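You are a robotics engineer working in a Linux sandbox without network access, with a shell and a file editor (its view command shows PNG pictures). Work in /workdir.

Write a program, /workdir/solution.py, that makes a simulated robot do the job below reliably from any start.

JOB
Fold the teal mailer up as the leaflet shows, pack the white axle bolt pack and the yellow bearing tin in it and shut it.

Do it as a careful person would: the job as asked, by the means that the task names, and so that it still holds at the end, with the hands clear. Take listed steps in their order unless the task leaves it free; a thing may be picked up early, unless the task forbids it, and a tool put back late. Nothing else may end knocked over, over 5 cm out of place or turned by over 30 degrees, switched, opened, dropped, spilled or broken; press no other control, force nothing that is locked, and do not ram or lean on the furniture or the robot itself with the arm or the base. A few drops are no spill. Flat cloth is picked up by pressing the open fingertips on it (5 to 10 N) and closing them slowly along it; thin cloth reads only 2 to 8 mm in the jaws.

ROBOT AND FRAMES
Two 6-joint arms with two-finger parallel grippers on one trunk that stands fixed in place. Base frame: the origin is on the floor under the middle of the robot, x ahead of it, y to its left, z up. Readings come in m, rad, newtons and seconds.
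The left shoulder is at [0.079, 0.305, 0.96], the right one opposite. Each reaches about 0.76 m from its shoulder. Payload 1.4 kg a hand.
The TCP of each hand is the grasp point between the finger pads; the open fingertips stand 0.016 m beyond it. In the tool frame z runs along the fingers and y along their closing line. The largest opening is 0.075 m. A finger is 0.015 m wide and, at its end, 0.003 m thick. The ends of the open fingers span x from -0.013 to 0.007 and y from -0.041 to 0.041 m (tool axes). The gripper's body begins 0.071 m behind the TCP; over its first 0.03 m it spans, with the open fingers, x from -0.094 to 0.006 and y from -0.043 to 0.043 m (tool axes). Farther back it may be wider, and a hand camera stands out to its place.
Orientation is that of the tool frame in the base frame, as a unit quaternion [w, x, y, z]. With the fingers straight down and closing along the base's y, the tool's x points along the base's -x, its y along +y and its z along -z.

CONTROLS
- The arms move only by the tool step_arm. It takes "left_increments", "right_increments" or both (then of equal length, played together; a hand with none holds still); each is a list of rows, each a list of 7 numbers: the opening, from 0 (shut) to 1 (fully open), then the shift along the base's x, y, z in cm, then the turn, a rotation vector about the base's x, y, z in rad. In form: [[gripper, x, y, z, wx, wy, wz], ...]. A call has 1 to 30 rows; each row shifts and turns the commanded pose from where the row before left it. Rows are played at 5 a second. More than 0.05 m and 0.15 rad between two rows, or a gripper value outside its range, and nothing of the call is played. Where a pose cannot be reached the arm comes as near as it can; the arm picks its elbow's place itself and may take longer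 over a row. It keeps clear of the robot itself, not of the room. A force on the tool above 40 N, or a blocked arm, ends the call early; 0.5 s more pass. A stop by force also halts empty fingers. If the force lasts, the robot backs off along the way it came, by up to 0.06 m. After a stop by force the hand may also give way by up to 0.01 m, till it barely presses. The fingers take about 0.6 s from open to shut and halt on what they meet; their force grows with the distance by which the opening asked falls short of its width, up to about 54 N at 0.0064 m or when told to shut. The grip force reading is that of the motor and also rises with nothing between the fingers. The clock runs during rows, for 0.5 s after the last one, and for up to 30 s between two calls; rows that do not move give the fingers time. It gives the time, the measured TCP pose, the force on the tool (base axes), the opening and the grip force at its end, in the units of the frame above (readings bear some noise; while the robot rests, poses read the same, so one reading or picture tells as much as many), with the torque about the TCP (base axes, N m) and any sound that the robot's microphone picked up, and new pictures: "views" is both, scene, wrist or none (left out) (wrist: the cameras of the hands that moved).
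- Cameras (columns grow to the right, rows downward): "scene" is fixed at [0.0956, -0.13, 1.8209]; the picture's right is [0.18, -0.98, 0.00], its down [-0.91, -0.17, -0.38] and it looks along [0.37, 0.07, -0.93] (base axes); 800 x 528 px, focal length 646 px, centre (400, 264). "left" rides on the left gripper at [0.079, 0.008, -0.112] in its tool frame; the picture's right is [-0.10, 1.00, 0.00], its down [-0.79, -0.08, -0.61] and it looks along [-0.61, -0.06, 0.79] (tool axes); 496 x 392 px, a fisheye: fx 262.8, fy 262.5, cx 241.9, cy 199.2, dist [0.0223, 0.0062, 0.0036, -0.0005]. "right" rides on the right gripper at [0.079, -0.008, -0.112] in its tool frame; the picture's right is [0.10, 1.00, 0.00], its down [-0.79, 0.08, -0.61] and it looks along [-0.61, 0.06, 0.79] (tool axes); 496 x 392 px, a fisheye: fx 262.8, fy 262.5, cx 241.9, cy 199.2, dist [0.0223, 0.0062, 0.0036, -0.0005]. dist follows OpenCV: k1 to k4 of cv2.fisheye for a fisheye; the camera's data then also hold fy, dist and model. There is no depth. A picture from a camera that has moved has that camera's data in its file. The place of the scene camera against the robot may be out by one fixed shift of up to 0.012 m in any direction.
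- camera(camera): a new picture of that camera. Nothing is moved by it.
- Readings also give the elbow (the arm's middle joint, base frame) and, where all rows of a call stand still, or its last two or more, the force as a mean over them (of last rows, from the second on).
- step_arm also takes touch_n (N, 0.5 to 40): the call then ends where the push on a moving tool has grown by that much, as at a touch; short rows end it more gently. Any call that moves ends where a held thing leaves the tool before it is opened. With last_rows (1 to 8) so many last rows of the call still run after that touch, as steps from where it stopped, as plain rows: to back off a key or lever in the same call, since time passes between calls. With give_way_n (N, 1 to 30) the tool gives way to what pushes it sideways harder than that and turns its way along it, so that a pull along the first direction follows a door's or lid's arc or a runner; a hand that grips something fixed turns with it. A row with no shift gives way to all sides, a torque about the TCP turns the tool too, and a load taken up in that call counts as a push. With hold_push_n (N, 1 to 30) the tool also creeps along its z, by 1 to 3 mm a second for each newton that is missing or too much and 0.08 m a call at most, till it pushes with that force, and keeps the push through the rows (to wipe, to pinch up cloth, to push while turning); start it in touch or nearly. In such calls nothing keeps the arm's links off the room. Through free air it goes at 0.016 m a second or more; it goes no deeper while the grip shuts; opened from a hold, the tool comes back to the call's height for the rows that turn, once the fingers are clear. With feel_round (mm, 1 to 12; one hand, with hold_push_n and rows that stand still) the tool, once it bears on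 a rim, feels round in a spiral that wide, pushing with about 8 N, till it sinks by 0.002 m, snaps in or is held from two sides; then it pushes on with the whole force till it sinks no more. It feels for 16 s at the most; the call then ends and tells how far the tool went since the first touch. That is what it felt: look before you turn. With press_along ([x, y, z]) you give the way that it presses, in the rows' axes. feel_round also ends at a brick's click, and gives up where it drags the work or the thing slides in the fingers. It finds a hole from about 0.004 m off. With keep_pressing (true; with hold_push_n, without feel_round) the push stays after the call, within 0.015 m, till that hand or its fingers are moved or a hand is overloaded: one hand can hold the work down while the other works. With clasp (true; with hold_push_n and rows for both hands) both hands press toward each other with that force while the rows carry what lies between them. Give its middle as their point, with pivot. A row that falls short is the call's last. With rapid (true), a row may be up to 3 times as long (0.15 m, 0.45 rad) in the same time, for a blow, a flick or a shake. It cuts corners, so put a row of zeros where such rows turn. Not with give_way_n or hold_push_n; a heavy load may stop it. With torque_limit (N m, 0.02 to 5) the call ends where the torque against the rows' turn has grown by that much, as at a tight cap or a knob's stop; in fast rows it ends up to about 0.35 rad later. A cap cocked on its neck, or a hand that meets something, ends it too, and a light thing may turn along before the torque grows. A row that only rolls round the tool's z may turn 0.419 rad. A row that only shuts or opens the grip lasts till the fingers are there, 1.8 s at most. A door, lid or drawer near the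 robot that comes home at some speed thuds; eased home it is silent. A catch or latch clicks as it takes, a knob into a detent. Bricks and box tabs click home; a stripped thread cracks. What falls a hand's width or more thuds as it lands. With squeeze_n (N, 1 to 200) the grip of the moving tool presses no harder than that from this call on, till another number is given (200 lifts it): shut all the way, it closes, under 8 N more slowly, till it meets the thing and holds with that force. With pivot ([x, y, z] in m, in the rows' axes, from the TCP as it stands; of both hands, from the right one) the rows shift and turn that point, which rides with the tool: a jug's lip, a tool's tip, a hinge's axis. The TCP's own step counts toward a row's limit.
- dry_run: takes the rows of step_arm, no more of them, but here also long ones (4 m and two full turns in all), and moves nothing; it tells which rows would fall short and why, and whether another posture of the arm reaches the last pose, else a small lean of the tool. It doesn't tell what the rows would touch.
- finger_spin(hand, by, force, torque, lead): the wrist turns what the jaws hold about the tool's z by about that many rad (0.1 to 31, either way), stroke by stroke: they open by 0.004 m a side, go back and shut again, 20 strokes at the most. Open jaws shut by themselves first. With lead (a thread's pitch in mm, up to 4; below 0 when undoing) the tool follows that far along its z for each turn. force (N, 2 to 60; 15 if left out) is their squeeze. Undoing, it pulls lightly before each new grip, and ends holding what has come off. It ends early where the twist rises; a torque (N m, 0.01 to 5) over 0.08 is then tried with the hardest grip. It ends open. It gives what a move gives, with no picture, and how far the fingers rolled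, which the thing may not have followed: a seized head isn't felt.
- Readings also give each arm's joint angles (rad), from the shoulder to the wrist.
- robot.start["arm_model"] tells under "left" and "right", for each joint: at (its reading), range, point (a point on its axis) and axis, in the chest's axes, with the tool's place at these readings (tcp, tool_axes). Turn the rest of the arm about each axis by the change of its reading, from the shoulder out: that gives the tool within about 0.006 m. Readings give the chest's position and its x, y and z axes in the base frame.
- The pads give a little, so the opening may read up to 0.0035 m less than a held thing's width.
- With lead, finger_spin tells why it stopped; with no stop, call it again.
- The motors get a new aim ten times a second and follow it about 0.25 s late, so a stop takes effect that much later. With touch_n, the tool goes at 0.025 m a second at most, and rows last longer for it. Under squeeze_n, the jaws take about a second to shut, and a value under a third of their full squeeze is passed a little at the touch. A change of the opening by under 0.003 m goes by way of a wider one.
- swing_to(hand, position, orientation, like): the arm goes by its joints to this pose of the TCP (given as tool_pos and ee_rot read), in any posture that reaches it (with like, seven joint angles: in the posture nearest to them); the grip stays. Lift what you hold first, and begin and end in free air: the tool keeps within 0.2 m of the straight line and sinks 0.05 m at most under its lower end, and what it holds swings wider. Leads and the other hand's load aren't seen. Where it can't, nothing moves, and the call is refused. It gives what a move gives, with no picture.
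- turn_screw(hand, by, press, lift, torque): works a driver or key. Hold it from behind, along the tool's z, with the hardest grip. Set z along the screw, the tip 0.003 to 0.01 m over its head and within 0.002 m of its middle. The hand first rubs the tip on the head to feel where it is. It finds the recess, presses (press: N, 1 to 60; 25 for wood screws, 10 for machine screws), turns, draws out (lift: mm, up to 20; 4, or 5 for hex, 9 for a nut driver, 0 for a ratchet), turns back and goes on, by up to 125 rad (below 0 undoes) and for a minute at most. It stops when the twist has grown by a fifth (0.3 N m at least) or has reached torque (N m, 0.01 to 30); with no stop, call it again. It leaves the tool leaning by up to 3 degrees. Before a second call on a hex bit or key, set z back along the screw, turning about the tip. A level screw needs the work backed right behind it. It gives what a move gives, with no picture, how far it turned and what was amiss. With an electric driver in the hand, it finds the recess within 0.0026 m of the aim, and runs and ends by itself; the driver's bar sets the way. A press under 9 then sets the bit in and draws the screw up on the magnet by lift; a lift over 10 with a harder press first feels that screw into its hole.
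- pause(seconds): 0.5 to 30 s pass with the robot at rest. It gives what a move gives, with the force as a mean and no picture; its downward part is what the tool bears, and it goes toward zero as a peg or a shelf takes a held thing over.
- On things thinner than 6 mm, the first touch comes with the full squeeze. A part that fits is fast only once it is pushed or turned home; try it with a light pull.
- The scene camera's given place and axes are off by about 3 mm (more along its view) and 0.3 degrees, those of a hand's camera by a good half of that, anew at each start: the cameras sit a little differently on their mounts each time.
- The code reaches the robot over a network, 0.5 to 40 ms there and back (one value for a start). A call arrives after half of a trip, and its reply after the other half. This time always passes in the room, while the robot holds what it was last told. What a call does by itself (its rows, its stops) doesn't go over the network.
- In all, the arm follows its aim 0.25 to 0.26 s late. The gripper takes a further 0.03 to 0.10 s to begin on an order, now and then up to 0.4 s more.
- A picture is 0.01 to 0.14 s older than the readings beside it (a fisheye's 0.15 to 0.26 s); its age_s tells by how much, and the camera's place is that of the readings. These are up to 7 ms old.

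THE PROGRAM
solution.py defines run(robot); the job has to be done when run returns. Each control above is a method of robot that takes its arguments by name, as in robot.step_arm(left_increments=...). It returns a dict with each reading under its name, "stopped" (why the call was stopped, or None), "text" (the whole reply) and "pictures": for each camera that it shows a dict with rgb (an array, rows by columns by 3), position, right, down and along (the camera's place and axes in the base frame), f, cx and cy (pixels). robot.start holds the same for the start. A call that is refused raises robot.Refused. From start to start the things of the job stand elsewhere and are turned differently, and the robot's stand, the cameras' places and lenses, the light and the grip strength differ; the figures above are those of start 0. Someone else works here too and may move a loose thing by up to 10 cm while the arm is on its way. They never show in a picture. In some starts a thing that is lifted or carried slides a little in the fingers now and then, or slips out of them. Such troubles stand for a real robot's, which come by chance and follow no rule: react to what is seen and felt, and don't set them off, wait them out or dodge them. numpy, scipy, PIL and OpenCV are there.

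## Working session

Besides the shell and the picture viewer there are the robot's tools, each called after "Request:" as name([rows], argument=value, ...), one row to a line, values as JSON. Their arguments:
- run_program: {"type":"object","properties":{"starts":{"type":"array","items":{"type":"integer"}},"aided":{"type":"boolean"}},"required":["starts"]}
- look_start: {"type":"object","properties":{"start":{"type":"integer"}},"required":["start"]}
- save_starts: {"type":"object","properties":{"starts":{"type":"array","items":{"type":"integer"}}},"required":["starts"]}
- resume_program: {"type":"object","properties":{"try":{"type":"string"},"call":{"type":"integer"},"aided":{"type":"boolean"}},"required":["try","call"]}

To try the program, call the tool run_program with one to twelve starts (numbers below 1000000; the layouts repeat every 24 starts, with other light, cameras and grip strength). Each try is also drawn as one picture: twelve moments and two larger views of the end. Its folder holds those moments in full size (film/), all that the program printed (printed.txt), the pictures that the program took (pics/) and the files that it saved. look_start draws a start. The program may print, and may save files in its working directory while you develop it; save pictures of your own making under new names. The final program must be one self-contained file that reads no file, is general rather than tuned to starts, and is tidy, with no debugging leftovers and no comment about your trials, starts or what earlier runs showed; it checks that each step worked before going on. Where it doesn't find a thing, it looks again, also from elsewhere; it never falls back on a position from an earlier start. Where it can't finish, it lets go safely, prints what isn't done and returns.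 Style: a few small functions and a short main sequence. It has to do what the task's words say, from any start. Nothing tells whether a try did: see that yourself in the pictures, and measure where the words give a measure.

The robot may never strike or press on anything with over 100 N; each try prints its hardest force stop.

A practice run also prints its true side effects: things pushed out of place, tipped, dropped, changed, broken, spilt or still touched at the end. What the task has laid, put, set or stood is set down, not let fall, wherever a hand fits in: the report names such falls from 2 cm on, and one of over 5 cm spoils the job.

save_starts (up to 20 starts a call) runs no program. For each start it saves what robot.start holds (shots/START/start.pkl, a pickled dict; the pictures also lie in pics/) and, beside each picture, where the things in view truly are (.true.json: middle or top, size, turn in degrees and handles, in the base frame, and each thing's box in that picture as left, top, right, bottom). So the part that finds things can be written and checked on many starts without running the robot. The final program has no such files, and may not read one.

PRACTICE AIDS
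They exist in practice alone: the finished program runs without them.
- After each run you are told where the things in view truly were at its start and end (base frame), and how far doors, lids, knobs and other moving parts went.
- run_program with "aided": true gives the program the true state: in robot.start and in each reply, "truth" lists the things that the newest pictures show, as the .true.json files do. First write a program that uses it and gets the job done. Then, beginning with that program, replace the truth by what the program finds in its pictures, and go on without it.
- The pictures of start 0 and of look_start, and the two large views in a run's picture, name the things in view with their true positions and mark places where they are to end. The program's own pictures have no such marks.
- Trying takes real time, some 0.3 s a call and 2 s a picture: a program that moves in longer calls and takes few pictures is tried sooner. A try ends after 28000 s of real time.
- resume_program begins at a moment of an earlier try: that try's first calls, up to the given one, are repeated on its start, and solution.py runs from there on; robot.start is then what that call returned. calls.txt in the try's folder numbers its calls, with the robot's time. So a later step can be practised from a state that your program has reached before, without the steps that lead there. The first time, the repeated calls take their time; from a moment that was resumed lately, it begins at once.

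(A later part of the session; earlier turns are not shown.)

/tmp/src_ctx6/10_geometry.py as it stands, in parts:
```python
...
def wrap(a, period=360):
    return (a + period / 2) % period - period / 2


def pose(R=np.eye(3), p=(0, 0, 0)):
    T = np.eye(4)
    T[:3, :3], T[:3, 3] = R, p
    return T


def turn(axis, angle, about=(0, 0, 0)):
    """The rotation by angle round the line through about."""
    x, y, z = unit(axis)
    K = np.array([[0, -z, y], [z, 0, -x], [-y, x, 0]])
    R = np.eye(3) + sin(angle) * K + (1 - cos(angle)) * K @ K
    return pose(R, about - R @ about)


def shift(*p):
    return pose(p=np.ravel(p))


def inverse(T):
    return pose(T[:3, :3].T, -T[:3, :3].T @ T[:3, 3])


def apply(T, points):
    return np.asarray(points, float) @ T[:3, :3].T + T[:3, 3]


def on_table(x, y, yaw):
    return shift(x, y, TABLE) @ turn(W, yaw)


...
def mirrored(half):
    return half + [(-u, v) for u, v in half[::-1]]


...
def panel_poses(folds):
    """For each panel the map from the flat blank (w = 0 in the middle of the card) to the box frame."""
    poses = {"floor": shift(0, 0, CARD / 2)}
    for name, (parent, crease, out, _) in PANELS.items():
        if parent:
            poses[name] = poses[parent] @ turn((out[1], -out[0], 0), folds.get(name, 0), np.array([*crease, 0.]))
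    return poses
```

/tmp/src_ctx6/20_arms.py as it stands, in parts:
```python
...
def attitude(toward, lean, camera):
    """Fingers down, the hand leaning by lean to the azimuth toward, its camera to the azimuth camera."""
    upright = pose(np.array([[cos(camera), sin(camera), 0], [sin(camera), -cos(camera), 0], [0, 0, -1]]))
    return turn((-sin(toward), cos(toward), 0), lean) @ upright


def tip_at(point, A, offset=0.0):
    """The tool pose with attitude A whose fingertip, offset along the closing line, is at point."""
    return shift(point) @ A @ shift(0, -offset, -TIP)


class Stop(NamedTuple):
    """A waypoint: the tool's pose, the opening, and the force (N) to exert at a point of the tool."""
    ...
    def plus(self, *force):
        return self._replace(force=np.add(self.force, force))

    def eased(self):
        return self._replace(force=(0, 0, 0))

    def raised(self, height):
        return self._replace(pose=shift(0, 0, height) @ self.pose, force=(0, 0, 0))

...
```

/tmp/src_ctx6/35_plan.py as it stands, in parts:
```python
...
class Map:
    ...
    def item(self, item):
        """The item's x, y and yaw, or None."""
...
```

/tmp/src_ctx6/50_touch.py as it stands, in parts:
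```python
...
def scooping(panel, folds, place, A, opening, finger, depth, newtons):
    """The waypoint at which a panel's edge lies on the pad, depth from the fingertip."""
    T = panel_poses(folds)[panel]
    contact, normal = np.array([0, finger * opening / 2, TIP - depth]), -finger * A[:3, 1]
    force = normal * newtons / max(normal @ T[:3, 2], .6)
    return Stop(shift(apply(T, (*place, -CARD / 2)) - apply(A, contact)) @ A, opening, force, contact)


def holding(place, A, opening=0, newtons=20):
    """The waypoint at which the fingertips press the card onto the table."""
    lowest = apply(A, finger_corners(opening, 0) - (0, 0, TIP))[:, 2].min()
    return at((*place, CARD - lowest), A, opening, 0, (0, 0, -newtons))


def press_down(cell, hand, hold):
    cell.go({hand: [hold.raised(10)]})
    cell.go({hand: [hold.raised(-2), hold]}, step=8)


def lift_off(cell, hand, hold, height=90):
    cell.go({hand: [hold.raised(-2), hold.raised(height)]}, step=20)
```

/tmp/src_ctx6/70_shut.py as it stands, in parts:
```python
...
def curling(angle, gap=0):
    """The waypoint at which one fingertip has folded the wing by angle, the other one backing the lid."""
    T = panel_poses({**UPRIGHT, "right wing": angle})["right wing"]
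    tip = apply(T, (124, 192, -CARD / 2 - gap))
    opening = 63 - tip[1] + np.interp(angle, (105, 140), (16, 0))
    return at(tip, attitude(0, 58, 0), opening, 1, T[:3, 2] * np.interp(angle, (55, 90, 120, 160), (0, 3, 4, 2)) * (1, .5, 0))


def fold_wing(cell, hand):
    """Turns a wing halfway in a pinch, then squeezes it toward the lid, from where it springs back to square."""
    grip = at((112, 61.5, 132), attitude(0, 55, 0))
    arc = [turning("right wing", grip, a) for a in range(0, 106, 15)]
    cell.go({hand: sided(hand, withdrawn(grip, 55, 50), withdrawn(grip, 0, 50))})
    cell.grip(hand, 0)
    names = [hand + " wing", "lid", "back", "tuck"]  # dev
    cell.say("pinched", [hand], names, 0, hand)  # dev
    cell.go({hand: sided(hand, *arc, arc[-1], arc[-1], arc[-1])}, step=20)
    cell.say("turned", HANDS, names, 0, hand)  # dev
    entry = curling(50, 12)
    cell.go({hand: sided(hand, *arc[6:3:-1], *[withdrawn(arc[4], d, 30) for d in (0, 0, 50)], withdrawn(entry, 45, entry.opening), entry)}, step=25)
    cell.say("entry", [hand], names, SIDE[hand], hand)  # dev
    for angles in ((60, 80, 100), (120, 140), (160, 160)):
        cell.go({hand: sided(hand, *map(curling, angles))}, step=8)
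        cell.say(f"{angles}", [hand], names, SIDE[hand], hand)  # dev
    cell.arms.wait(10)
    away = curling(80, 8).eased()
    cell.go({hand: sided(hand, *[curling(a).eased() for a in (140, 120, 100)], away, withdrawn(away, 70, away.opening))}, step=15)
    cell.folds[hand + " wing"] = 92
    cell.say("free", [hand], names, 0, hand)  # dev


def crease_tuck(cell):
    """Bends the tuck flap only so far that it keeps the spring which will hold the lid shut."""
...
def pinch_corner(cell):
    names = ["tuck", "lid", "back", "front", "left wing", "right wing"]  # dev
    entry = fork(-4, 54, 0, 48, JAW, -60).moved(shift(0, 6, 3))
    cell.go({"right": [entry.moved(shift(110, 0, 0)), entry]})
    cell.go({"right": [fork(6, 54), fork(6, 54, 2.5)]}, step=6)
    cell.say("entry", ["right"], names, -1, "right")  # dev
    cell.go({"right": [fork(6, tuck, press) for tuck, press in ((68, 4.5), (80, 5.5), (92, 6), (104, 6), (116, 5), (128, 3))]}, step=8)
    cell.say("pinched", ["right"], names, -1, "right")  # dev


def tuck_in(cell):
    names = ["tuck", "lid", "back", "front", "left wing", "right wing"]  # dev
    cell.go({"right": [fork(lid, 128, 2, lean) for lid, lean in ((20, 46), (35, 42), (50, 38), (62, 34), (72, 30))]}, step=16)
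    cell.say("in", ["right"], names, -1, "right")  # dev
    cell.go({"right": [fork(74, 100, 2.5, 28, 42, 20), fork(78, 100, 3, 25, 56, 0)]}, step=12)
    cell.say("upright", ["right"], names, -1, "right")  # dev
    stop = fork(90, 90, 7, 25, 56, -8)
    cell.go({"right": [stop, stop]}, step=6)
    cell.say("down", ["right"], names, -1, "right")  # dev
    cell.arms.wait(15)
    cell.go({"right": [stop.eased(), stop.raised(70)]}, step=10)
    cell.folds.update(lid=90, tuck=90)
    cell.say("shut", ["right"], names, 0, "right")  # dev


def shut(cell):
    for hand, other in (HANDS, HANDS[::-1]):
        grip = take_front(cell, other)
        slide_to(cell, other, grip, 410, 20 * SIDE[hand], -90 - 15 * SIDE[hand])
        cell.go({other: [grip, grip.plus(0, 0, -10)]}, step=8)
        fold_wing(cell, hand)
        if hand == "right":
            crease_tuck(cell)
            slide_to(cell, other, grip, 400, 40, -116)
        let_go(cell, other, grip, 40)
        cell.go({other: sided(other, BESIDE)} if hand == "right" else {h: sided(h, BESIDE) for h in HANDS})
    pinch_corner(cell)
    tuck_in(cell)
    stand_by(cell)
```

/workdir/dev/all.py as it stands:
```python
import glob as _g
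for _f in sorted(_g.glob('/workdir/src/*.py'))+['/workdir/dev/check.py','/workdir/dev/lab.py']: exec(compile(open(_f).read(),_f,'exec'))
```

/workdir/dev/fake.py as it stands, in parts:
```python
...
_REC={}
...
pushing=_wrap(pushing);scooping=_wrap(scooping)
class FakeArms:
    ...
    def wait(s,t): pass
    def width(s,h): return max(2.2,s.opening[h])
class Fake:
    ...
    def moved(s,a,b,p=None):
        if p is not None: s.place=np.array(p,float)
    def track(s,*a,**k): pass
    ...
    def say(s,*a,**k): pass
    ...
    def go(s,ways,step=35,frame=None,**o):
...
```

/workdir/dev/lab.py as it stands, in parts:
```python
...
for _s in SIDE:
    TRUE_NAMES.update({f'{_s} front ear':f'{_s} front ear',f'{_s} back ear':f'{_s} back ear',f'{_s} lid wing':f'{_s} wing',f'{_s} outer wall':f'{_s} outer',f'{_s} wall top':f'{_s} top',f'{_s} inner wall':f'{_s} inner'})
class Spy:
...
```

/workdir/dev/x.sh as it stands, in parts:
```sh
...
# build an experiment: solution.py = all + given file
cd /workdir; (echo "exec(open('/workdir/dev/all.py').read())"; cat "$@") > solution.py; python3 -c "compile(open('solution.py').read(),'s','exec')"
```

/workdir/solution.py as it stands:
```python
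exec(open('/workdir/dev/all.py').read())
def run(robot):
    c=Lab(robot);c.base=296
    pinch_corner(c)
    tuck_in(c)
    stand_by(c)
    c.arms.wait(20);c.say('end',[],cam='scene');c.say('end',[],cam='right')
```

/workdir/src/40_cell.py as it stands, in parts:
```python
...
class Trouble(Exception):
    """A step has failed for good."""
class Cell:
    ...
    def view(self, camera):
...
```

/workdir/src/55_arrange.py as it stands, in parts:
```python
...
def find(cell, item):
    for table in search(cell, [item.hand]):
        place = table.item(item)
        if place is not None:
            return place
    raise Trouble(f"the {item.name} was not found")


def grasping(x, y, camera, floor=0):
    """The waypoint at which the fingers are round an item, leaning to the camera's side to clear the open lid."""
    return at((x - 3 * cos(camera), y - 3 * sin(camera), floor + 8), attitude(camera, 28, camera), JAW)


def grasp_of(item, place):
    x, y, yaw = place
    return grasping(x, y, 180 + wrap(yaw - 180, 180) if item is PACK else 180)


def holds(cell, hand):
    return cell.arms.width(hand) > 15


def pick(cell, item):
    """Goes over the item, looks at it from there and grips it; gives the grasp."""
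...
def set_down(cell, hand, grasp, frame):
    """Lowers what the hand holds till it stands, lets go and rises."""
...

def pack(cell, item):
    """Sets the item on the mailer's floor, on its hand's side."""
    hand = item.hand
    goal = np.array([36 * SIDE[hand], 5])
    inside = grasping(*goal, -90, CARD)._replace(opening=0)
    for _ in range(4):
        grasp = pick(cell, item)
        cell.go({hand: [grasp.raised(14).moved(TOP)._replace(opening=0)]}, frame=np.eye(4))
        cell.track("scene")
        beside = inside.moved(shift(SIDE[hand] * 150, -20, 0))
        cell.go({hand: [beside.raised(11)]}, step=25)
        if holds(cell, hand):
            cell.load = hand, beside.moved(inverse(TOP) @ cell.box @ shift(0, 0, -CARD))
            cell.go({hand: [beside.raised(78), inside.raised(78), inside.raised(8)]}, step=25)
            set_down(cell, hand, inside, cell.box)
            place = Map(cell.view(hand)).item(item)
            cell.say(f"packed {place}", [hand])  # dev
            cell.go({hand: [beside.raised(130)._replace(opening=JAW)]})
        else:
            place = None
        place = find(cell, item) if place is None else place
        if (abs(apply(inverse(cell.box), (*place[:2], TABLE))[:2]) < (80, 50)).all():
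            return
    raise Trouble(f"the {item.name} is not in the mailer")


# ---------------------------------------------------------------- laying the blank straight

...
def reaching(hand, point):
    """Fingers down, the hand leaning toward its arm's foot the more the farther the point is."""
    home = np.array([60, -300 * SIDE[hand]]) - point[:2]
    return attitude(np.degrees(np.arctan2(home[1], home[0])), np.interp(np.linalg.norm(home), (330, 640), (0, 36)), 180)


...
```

```bash
cd /workdir && python3 - <<'E'
s=open('src/55_arrange.py').read()
s=s.replace('''def grasp_of(item, place):
    x, y, yaw = place
    return grasping(x, y, 180 + wrap(yaw - 180, 180) if item is PACK else 180)
''','''def homeward(hand, point):
    """The azimuth and the distance from a point to the foot of the hand's arm."""
    x, y = np.array([60, -300 * SIDE[hand]]) - point[:2]
    return np.degrees(np.arctan2(y, x)), np.hypot(x, y)


def grasp_of(item, place):
    home, _ = homeward(item.hand, place)
    return grasping(*place[:2], home + (wrap(place[2] - home, 180) if item is PACK else 0))
''').replace('''    home = np.array([60, -300 * SIDE[hand]]) - point[:2]
    return attitude(np.degrees(np.arctan2(home[1], home[0])), np.interp(np.linalg.norm(home), (330, 640), (0, 36)), 180)
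''','''    home, distance = homeward(hand, point)
    return attitude(home, np.interp(distance, (330, 640), (0, 36)), 180)
''')
i=s.index('def pack(');j=s.index('# ---------------------------------------------------------------- laying')
s=s[:i]+'''def stow(cell, item):
    """Sets the item on the mailer's floor, on its hand's side."""
    hand = item.hand
    inside = grasping(36 * SIDE[hand], 5, -90, CARD)._replace(opening=0)
    beside = inside.moved(shift(SIDE[hand] * 160, -10, -CARD))
    for _ in range(4):
        pick(cell, item)
        cell.track("scene")
        cell.go({hand: [beside.raised(14)]}, step=25)
        cell.load = hand, beside.moved(inverse(TOP) @ cell.box)
        cell.track("scene")
        place = None
        if holds(cell, hand):
            cell.go({hand: [beside.raised(82), inside.raised(79), inside.raised(8)]}, step=25)
            set_down(cell, hand, inside, cell.box)
            place = Map(cell.view(hand)).item(item)
            cell.say(f"packed {place}", [hand])  # dev
        cell.go({hand: [beside.raised(130)._replace(opening=JAW)]})
        place = find(cell, item) if place is None else place
        if (abs(apply(inverse(cell.box), (*place[:2], TABLE))[:2]) < (80, 50)).all():
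            return
    raise Trouble(f"the {item.name} is not in the mailer")


'''+s[j:]
s=s.replace('''def sided''','''def sided''')
open('src/55_arrange.py','w').write(s)

s=open('src/50_touch.py').read()
s+='''

def sided(hand, *stops):
    """Waypoints laid out for the right hand on the right side, for this hand on its own side."""
    return [stop if hand == "right" else stop.mirrored() for stop in stops]


def other(hand):
    return HANDS[hand == "left"]


BESIDE = at((170, -40, 120), attitude(-10, 25, -45), 36)


def stand_by(cell, hands=HANDS):
    cell.go({hand: sided(hand, BESIDE) for hand in hands})


def until(done, action, what, tries=3):
    """Repeats an action till its result is there."""
    for _ in range(tries):
        action()
        if done():
            return
    raise Trouble(what)
'''
open('src/50_touch.py','w').write(s)
E
cat > src/60_fold.py <<'E'


# ---------------------------------------------------------------- front and back wall

def prying(angle, width, opening, newtons=0, lever=0):
    """The waypoint at which the hand, astride the front wall, has rocked by angle on its inner fingertip."""
    toe = np.array([40, -52, CARD])
    T = turn(U, -angle, toe) @ tip_at(toe, attitude(-90, 2.3, 0), -width / 2)
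    return Stop(T, opening, (0, 0, -newtons), (0, lever, TIP))


def pry_front(cell):
    """Pinches the front wall between its edge and the floor and rocks it up, which leaves a gap under it."""
    cell.go({"right": [prying(0, 73, JAW).raised(h) for h in (40, 10)]})
    cell.go({"right": [prying(0, 73, JAW), prying(0, 73, JAW, 22, -8)]}, step=8)
    cell.say("pressed", ["right"], ["front"], -1)  # dev
    cell.go({"right": [prying(0, 71, 0, 22, -8)] * 7}, squeeze_n=14)
    cell.say("shut", ["right"], ["front"], -1)  # dev
    cell.go({"right": [prying(26, 69, 0, 22, -36)] * 6}, step=5)
    cell.say("rocked", ["right"], ["front"], -1, "right")  # dev
    cell.go({"right": [prying(26, JAW, JAW, 22, -36)] * 2 + [prying(26, JAW, JAW), prying(5, JAW, JAW).raised(40)]},
            squeeze_n=200)


def push_front(cell):
    """Slips a finger under the front wall and folds it well past upright, from where it springs back."""
    hold, scoop = holding((-52, 5), attitude(180, 35, -110), 0, 16), attitude(-80, 38, 0)
    entry = [at((22, v, w), scoop, 40, 1) for v, w in ((-132, 40), (-132, 9), (-111, 8))]
    arc = [scooping("front", {"front": a}, (22, -120.5), scoop, 40, 1, 11, 5) for a in (22, 36, 50)]
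    arc += [pushing("front", {"front": a}, (22, -108), attitude(toward, lean, 0), 40, 1, newtons)
            for a, toward, lean, newtons in ((65, -80, 38, 6), (82, -65, 36, 6), (100, -50, 32, 6), (120, -35, 29, 6),
                                             (136, -25, 28, 7), (146, -25, 28, 12))]
    cell.go({"left": [hold.raised(80), hold.raised(70)], "right": [entry[0].raised(40), entry[0]]})
    press_down(cell, "left", hold)
    cell.go({"right": entry[1:] + arc}, step=8)
    cell.arms.wait(15)
    cell.say("held", HANDS, ["front"], 1, "right")  # dev
    cell.go({"right": [stop.eased() for stop in arc[-2:2:-1]] + [arc[3].raised(70)]}, step=10)
    lift_off(cell, "left", hold)
    cell.folds["front"] = 88
    stand_by(cell)


def fold_front(cell):
    cell.go({"left": sided("left", BESIDE), "right": [prying(5, JAW, JAW).raised(40)]})
    for _ in range(8):
        angle = cell.angle("right", "front")
        if angle > 81:
            return
        if angle > 13:
            push_front(cell)
        else:
            pry_front(cell)
            cell.moved(2, 1)
    raise Trouble("the front wall does not stand")


def gripping_front(hand, angle, lean=30):
    """The waypoint at which the fingers hold the front wall beside the notch."""
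    T = turn(U, 90 - angle, np.array([0, -61.5, CARD / 2]))
    return sided(hand, at((45, -61.5, 30), attitude(0, lean, 0)).moved(T))[0]


def take_front(cell, hand, lean=30):
    for _ in range(3):
        grip = gripping_front(hand, cell.folds["front"], lean)
        hover = grip._replace(opening=36).raised(60)
        cell.go({hand: [hover]})
        cell.track(hand, {"front": 3})
        cell.go({hand: [hover, hover.raised(-60)]})
        cell.grip(hand, 0)
        if 1 < cell.arms.width(hand) < 6:
            return grip
        let_go(cell, hand, grip)
    raise Trouble("the front wall could not be gripped")


def let_go(cell, hand, grip, height=70):
    grasp = grip._replace(opening=36)
    cell.go({hand: [grip, grasp, grasp, grasp.raised(height)]})


def slide_to(cell, hand, grip, y, yaw, newtons=0):
    """Slides the gripped mailer along the bench to y and yaw, and presses it down there."""
    place = (cell.bench, y, yaw)
    cell.go({hand: [grip.raised(2)]}, step=20, frame=on_table(*place))
    cell.go({hand: [grip, grip.plus(0, 0, -newtons)]}, step=8, frame=on_table(*place))
    cell.moved(4, 2, place)
    cell.track(hand, {"front": 3})


ROD = attitude(0, 70, -90)


def behind_lid(angle, newtons, radius=130, A=ROD, u=82):
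    """The waypoint at which the right hand's shut fingers, coming from the side, bear on the back of the lid."""
    stop = at((u, 61.5 + radius * cos(angle), radius * sin(angle)), A)
    return stop.plus(0, -newtons * sin(angle), newtons * cos(angle))


def raise_back(cell):
    """Tilts the blank by its front wall to get a finger under the lid, then lifts the back wall by it."""
    hold = holding((-20, 22), attitude(228, 28, 180), 0, 13)
    grip = take_front(cell, "left")
    slide_to(cell, "left", grip, 25, -107)
    cell.go({"left": [grip.moved(turn(V, -12, np.array([-221.5, 0, 0])))],
             "right": [at((180, 190, w), ROD) for w in (70, 23)]}, step=15)
    cell.go({"right": [at((78, 190, 23), ROD)]}, step=15)
    cell.say("under", HANDS, ["front", "back"], 0)  # dev
    cell.go({"left": [grip.raised(4)]}, step=8)
    let_go(cell, "left", grip.raised(4))
    cell.say("free", HANDS, ["front", "back", "lid", "right wing"], 0, "right")  # dev
    cell.go({"left": [hold.raised(80), hold.raised(25)]})
    cell.go({"left": [hold.raised(-2), hold], "right": [behind_lid(11, 1)]}, step=6)
    cell.go({"right": [behind_lid(a, n) for a, n in ((28, 2), (46, 2.3), (64, 2.3), (82, 2.3))]}, step=10)
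    cell.arms.wait(3)
    cell.say("raised", HANDS, ["back", "lid", "right wing"], 0, "scene")  # dev
    cell.go({"right": [behind_lid(a, 0) for a in (60, 30)]}, step=12)
    lift_off(cell, "left", hold)
    cell.folds["back"] = 42


def push_back(cell):
    """Folds the back wall by the lid well past upright, from where it springs back."""
    hold = holding((-198, -5), attitude(190, 38, 190), 75, 16)
    arc = [behind_lid(a, n, r, attitude(0, lean, -90), 76).plus(0, 0, -1.5 * (80 < a < 130)) for a, n, r, lean in (
        (30, 0, 110, 70), (50, .5, 100, 70), (72, 2, 95, 68), (92, 3, 90, 65), (112, 3.4, 85, 60), (130, 4, 80, 55),
        (146, 8, 76, 52))]
    cell.go({"left": [hold.raised(90)]})
    press_down(cell, "left", hold)
    cell.go({"right": arc}, step=10)
    cell.arms.wait(15)
    cell.say("held", HANDS, ["back", "lid", "right wing", "left wing", "right back ear", "front"], 0, "scene")  # dev
    away = behind_lid(72, 0, 95)
    cell.go({"right": [stop.eased() for stop in arc[:2:-1]] + [away, away.moved(shift(110, 0, 20))]}, step=15)
    lift_off(cell, "left", hold)
    cell.folds.update({"back": 88, "left back ear": -16, "right back ear": -16})


def fold_back(cell):
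    for _ in range(4):
        if cell.folds.get("back", 0) < 30:
            raise_back(cell)
            cell.moved(6, 3)
            cell.track("left", {"front": 3, "back": 6, "lid": 4}, ["back"])
        else:
            cell.go({"right": [behind_lid(30, 0).moved(shift(100, 0, 20)), behind_lid(30, 0)]})
        if cell.folds["back"] >= 30:
            push_back(cell)
        else:
            cell.go({"right": [behind_lid(30, 0).moved(shift(100, 0, 20))]})
        stand_by(cell)
        cell.moved(4, 2)
        cell.track("right", {"front": 3, "back": 4, "right front ear": 6, "right back ear": 6})
        if cell.angle("scene", "back", {"lid": 2}) > 80:
            return
    raise Trouble("the back wall does not stand")


# ---------------------------------------------------------------- ears and side walls

def nudge_back(cell, hand):
    """Drags the back wall upright again by its ear's upper edge; the crease's friction keeps it there."""
    A = attitude(-55, 54, -140)
    path = [at((87, v, w), A, force=force) for v, w, force in (
        (20, 80, (0, 0, 0)), (50, 68, (0, 0, 0)), (50, 54, (0, 0, -3)), (30, 47, (0, -1.5, -3.5)), (22, 68, (0, 0, 0)))]
    cell.go({hand: sided(hand, path[0].moved(shift(70, 0, 0)), *path[:2])})
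    cell.go({hand: sided(hand, *path[2:])}, step=8)
    cell.go({hand: sided(hand, path[-1].moved(shift(110, -20, 10)))})


def ear_push(wall, wall_angle, angle, newtons):
    """The waypoint at which the shut fingers have swept the wall's ear round by angle."""
    if wall == "front":
        place, A = (137, -84), attitude(5, 45, 5)
    else:
        toward, lean = (np.interp(angle, (90, 130), ends) for ends in ((-25, -38), (56, 65)))
        place, A = (139, 84), attitude(toward, lean, -120)
    ear = f"right {wall} ear"
    return pushing(ear, {wall: wall_angle, ear: angle}, place, A, 0, 0, newtons)


def fold_ear(cell, hand, wall):
    """Sweeps an ear round till it nearly lies against its wall, from where it springs back to square."""
    ear, wall_angle = f"{hand} {wall} ear", cell.folds[wall]
    start = cell.folds.get(ear, 0) - 22
    entry = ear_push(wall, wall_angle, start, 0)
    sweep = [ear_push(wall, wall_angle - (wall == "back") * max(0, a - 100) / 4, a, min(2, (a - start) / 30))
             for a in np.arange(152, start, -20)[::-1]]
    cell.go({hand: sided(hand, entry.moved(shift(45, 0, 40)), entry.moved(shift(35, 0, 0)), entry)})
    cell.go({hand: sided(hand, *sweep)}, step=10)
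    cell.arms.wait(10)
    cell.say("held", [hand], [wall, ear], 0, hand)  # dev
    back = [ear_push(wall, wall_angle, a, 0) for a in (140, 110, 75)]
    cell.go({hand: sided(hand, *back, back[-1].moved(shift(70, 0, 50)))}, step=20)
    cell.folds[ear] = 90


def side_attitude(lean):
    return turn(U, 24) @ attitude(0, lean, -90)


def side_push(outer, over, lean, opening, newtons):
    """The waypoint at which the inner finger pushes on the inner wall, which is bent over by that much."""
    folds = {"right outer": outer, "right top": over / 2, "right inner": over / 2}
    return pushing("right inner", folds, (203, -22), side_attitude(lean), opening, 1, newtons)


def rolling(over):
    """The waypoint at which the inner finger has turned the inner wall by over, the other one backing the outer wall."""
    top = min(90, .7 * over)
    T = panel_poses({"right outer": 90, "right top": top, "right inner": over - top})["right inner"]
    inner, outer = apply(T, (204, -22, -CARD / 2)), np.array([100.5, -22, 22])
    gap = inner - outer
    lean = np.degrees(np.arctan2(gap[2], -gap[0])) * np.clip((185 - over) / 40, 0, 1) - np.clip(over - 150, 0, 10)
    force = (2.5 * T[:3, 0] + 4 * T[:3, 2]) * np.clip((175 - over) / 80, 0, 1)
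    return at(inner, side_attitude(lean), np.linalg.norm(gap), 1, force)


def seat_tabs(cell, hand):
    """Pinches the double wall and rocks the hand inward, which draws the inner wall down until its tabs click."""
    for lean, push in ((-8, 0), (-16, 5), (4, 0), (-20, 8), (4, 0), (-24, 12)):
        cell.go({hand: sided(hand, *[at((94, -22, 22), side_attitude(lean), 0, 0, (0, 0, -push))] * 4)}, step=8)
        cell.say(f"seat {lean}", [hand], [hand + n for n in (" outer", " top", " inner")], SIDE[hand], hand if push else None)  # dev
    grasp = at((94, -22, 22), side_attitude(0))
    cell.go({hand: sided(hand, grasp, *[grasp._replace(opening=34).raised(h) for h in (0, 0, 90)])})


def roll_side(cell, hand, grip):
    """Tilts the mailer to get a finger under the side, lifts that, and rolls its inner wall over the ears."""
    holder = other(hand)
    pivot = -SIDE[hand] * (98 if cell.folds.get(holder + " outer") else 221.5)
    tilt = np.degrees(42 / (221.5 + abs(pivot)))
    cell.go({holder: [grip.moved(turn(V, -SIDE[hand] * tilt, np.array([pivot, 0, 0])))],
             hand: sided(hand, at((255, -22, 60), side_attitude(52)), at((255, -22, 16), side_attitude(52)))}, step=20)
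    cell.go({hand: sided(hand, at((188, -22, 16), side_attitude(52)))}, step=15)
    cell.go({holder: [grip, grip.plus(0, 0, -12)]}, step=8)
    names = [hand + n for n in (" outer", " top", " inner", " front ear", " back ear")] + ["back", "front"]  # dev
    cell.say("down", HANDS, names, 0, hand)  # dev
    stages = ((22, 15, 52, 0, 1), (48, 18, 52, 0, 1.5), (72, 18, 52, 0, 1.8), (90, 25, 52, 30, 2.5), (91, 58, 48, 62, 3.5))
    cell.go({hand: sided(hand, *[side_push(*stage) for stage in stages])}, step=10)
    cell.say("up", [hand], names, SIDE[hand], hand)  # dev
    cell.go({hand: sided(hand, *map(rolling, (85, 105, 125, 145, 160, 160)))}, step=6)
    cell.say("rolled", [hand], names, SIDE[hand], hand)  # dev


def build_side(cell, hand):
    holder = other(hand)
    grip = take_front(cell, holder)
    slide_to(cell, holder, grip, 0, -90, 12)
    cell.track(hand, {"front": 2, "back": 4, hand + " front ear": 6, hand + " back ear": 6})
    for wall in ("front", "back"):
        until(lambda: cell.angle(hand, f"{hand} {wall} ear", {wall: 3}) > 75, lambda: fold_ear(cell, hand, wall),
              f"the {hand} {wall} ear does not stay folded")
    nudge_back(cell, hand)
    cell.say("ears", HANDS, None, 0, "scene")  # dev
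    clicks = cell.arms.clicks
    roll_side(cell, hand, grip)
    seat_tabs(cell, hand)
    let_go(cell, holder, grip)
    stand_by(cell)
    cell.say("side", [], None, 0, "scene")  # dev
    if cell.arms.clicks == clicks:
        raise Trouble(f"the {hand} wall's tabs did not click home")
    cell.folds.update({hand + " outer": 90, hand + " top": 82, hand + " inner": 98})
    cell.moved(5, 2)
    cell.track(hand, {"front": 3, "back": 3})
E
python3 - <<'E'
s=open('/workdir/src/70_shut.py').read()
i=s.index('def shut(')
s=s[:i]+'''def fold_wings(cell):
    for hand in HANDS:
        holder = other(hand)
        grip = take_front(cell, holder, 42)
        slide_to(cell, holder, grip, 20 * SIDE[hand], -90 - 15 * SIDE[hand], 10)
        cell.track("scene", {"back": 2, "lid": 2})
        until(lambda: cell.angle(hand, hand + " wing", {"lid": 3}) > 82, lambda: fold_wing(cell, hand),
              f"the {hand} wing does not stay folded")
        if hand == "right":
            crease_tuck(cell)
            slide_to(cell, holder, grip, 40, -116)
        let_go(cell, holder, grip, 40)
        stand_by(cell, [holder] if hand == "right" else HANDS)


def shut(cell):
    cell.track("right", {"back": 3, "lid": 4, "tuck": 5})
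    pinch_corner(cell)
    tuck_in(cell)
    stand_by(cell)
    cell.moved(8, 3)
    cell.say("end", [], None, 0, "scene")  # dev
    if cell.angle("right", "lid", {"front": 3}) < 85:
        raise Trouble("the lid does not stay shut")
'''
s=s.replace('''    cell.say("pinched", [hand], names, 0, hand)  # dev
''','').replace('''    cell.say("entry", [hand], names, SIDE[hand], hand)  # dev
    for angles in ((60, 80, 100), (120, 140), (160, 160)):
        cell.go({hand: sided(hand, *map(curling, angles))}, step=8)
        cell.say(f"{angles}", [hand], names, SIDE[hand], hand)  # dev
    cell.arms.wait(10)
''','''    cell.go({hand: sided(hand, *map(curling, (60, 80, 100, 120, 140, 158, 158)))}, step=8)
    cell.arms.wait(10)
    cell.say("curled", [hand], names, SIDE[hand], hand)  # dev
''').replace('''    cell.say("free", [hand], names, 0, hand)  # dev
''','').replace("((68, 4.5), (80, 5.5), (92, 6), (104, 6), (116, 5), (128, 3))","((68, 4.5), (80, 5.5), (92, 6), (104, 6), (116, 5), (126, 4), (135, 3))").replace("fork(lid, 128, 2, lean)","fork(lid, 135, 1.5, lean)")
open('/workdir/src/70_shut.py','w').write(s)
E
cat > dev/t.py <<'E'
exec(open('/workdir/dev/all.py').read());exec(open('/workdir/dev/fake.py').read())
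TRAY={'front':88,'back':90,**{f'{s} {n}':v for s in SIDE for n,v in (('front ear',90),('back ear',90),('outer',90),('top',82),('inner',98))}}
_t=turning
def turning(panel,grip,angle,lid=0):
    st=_t(panel,grip,angle,lid);f={panel:angle,'lid':lid};_REC[st.pose.round(3).tobytes()]=f;_REC[st.mirrored().pose.round(3).tobytes()]={n.replace('right','left'):v for n,v in f.items()};return st
_c=curling
def curling(a,gap=0):
    st=_c(a,gap);_REC[st.pose.round(3).tobytes()]={'right wing':a};_REC[st.mirrored().pose.round(3).tobytes()]={'left wing':a};return st
_k=fork
def fork(lid,tuck,*a):
    st=_k(lid,tuck,*a);_REC[st.pose.round(3).tobytes()]={'lid':max(lid,0),'tuck':tuck};return st
def whole(edge):
    c=Fake(max(406,edge+130),0,-90,quiet=True);c.edge=edge;c.bench=max(398,edge+100)
    _s=seat_tabs
    def st(cell,h): _s(cell,h);cell.arms.clicks+=2
    globals()['seat_tabs']=st
    pry_front(c);push_front(c);fold_back(c);build_side(c,'right');build_side(c,'left');fold_wings(c);shut(c);globals()['seat_tabs']=_s
    return c
if __name__=='__main__': whole(int(sys.argv[1]))
E
python3 dev/t.py 220 > /tmp/a.txt & python3 dev/t.py 328 > /tmp/b.txt; wait; grep -E "room|hands|arm|body|cam|motor|table" /tmp/a.txt | cut -c1-150; echo; grep -E "room|hands" /tmp/b.txt | cut -c1-150
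```

```text
raise_back:106 (53) [r table 7 @1body]
raise_back:108 (54) [r table 7 @0body]
roll_side:243 (153) [r right front ear -1 @4f-2] [r right outer -1 @4f-1] [r right top -1 @4f-2] [r right inner -1 @0f+1] [hands 29 @5]
seat_tabs:223 (161) [r right top -1 @0f-2] [r right inner -1 @0f+3] [hands 26 @0]
seat_tabs:223 (169) [r right top -1 @0f-3] [r right inner -1 @0f+4] [hands 14 @0]
seat_tabs:223 (177) [r right outer -1 @0f-1] [r right top -1 @0f-2] [r right inner -1 @0f-3] [hands 2 @1]
seat_tabs:226 (181) [r right top -1 @0f-2] [r right inner -1 @0f+3] [hands 30 @0]
roll_side:243 (248) [l left front ear -1 @4f+2] [l left outer -1 @4f+1] [l left top -1 @4f+2] [l left inner -1 @0f-1] [hands 29 @5]
seat_tabs:223 (256) [l left top -1 @0f+2] [l left inner -1 @0f-3] [hands 26 @0]
seat_tabs:223 (264) [l left top -1 @0f+3] [l left inner -1 @0f-4] [hands 14 @0]
seat_tabs:223 (272) [l left outer -1 @0f+1] [l left top -1 @0f+2] [l left inner -1 @0f+3] [hands 2 @0]
seat_tabs:226 (276) [l left top -1 @0f+2] [l left inner -1 @0f-3] [hands 30 @0]
crease_tuck:52 (373) [r room 9 @6] [l left top 6 @0f+3] [l left inner 6 @0f+3]
stand_by:60 (386) [l tuck 4 @0body]

pry_front:19 (16) [r room 8 @0]
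pry_front:21 (20) [r room 9 @0]
roll_side:243 (153) [r right front ear -1 @4f-2] [r right outer -1 @4f-1] [r right top -1 @4f-2] [r right inner -1 @0f+1] [hands 29 @5]
seat_tabs:223 (161) [r right top -1 @0f-2] [r right inner -1 @0f+3] [hands 26 @0]
seat_tabs:223 (169) [r right top -1 @0f-3] [r right inner -1 @0f+4] [hands 14 @0]
seat_tabs:223 (177) [r right outer -1 @0f-1] [r right top -1 @0f-2] [r right inner -1 @0f-3] [hands 2 @1]
seat_tabs:226 (181) [r right top -1 @0f-2] [r right inner -1 @0f+3] [hands 30 @0]
roll_side:243 (248) [l left front ear -1 @4f+2] [l left outer -1 @4f+1] [l left top -1 @4f+2] [l left inner -1 @0f-1] [hands 29 @5]
seat_tabs:223 (256) [l left top -1 @0f+2] [l left inner -1 @0f-3] [hands 26 @0]
seat_tabs:223 (264) [l left top -1 @0f+3] [l left inner -1 @0f-4] [hands 14 @0]
seat_tabs:223 (272) [l left outer -1 @0f+1] [l left top -1 @0f+2] [l left inner -1 @0f+3] [hands 2 @0]
seat_tabs:226 (276) [l left top -1 @0f+2] [l left inner -1 @0f-3] [hands 30 @0]
crease_tuck:52 (373) [r room 13 @6] [l left top 6 @0f+3] [l left inner 6 @0f+3]
pinch_corner:74 (388) [r room 11 @0]
```

```bash
cd /workdir; ls; wc -l src/*.py dev/*.py; cat dev/x.sh
```

```text
dev
pics
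runs
shots
solution.py
src
start0
   128 src/10_geometry.py
   182 src/20_arms.py
   229 src/30_vision.py
    89 src/35_plan.py
   138 src/40_cell.py
    69 src/50_touch.py
   201 src/55_arrange.py
   267 src/60_fold.py
   119 src/70_shut.py
     2 dev/all.py
    64 dev/base0.py
     5 dev/cam0.py
   101 dev/check.py
    16 dev/e1.py
    20 dev/e10.py
     8 dev/e11.py
     8 dev/e12.py
     7 dev/e13.py
    19 dev/e14.py
     6 dev/e15.py
     5 dev/e16.py
     7 dev/e17.py
     6 dev/e18.py
    10 dev/e2.py
    15 dev/e3.py
    18 dev/e4.py
    13 dev/e5.py
    21 dev/e6.py
    13 dev/e7.py
    13 dev/e8.py
    15 dev/e9.py
    68 dev/fake.py
    19 dev/kin0.py
    83 dev/lab.py
    12 dev/mont.py
    11 dev/p1.py
    32 dev/rect.py
    19 dev/t.py
  2058 total
#!/bin/bash
# build an experiment: solution.py = all + given file
cd /workdir; (echo "exec(open('/workdir/dev/all.py').read())"; cat "$@") > solution.py; python3 -c "compile(open('solution.py').read(),'s','exec')"
```

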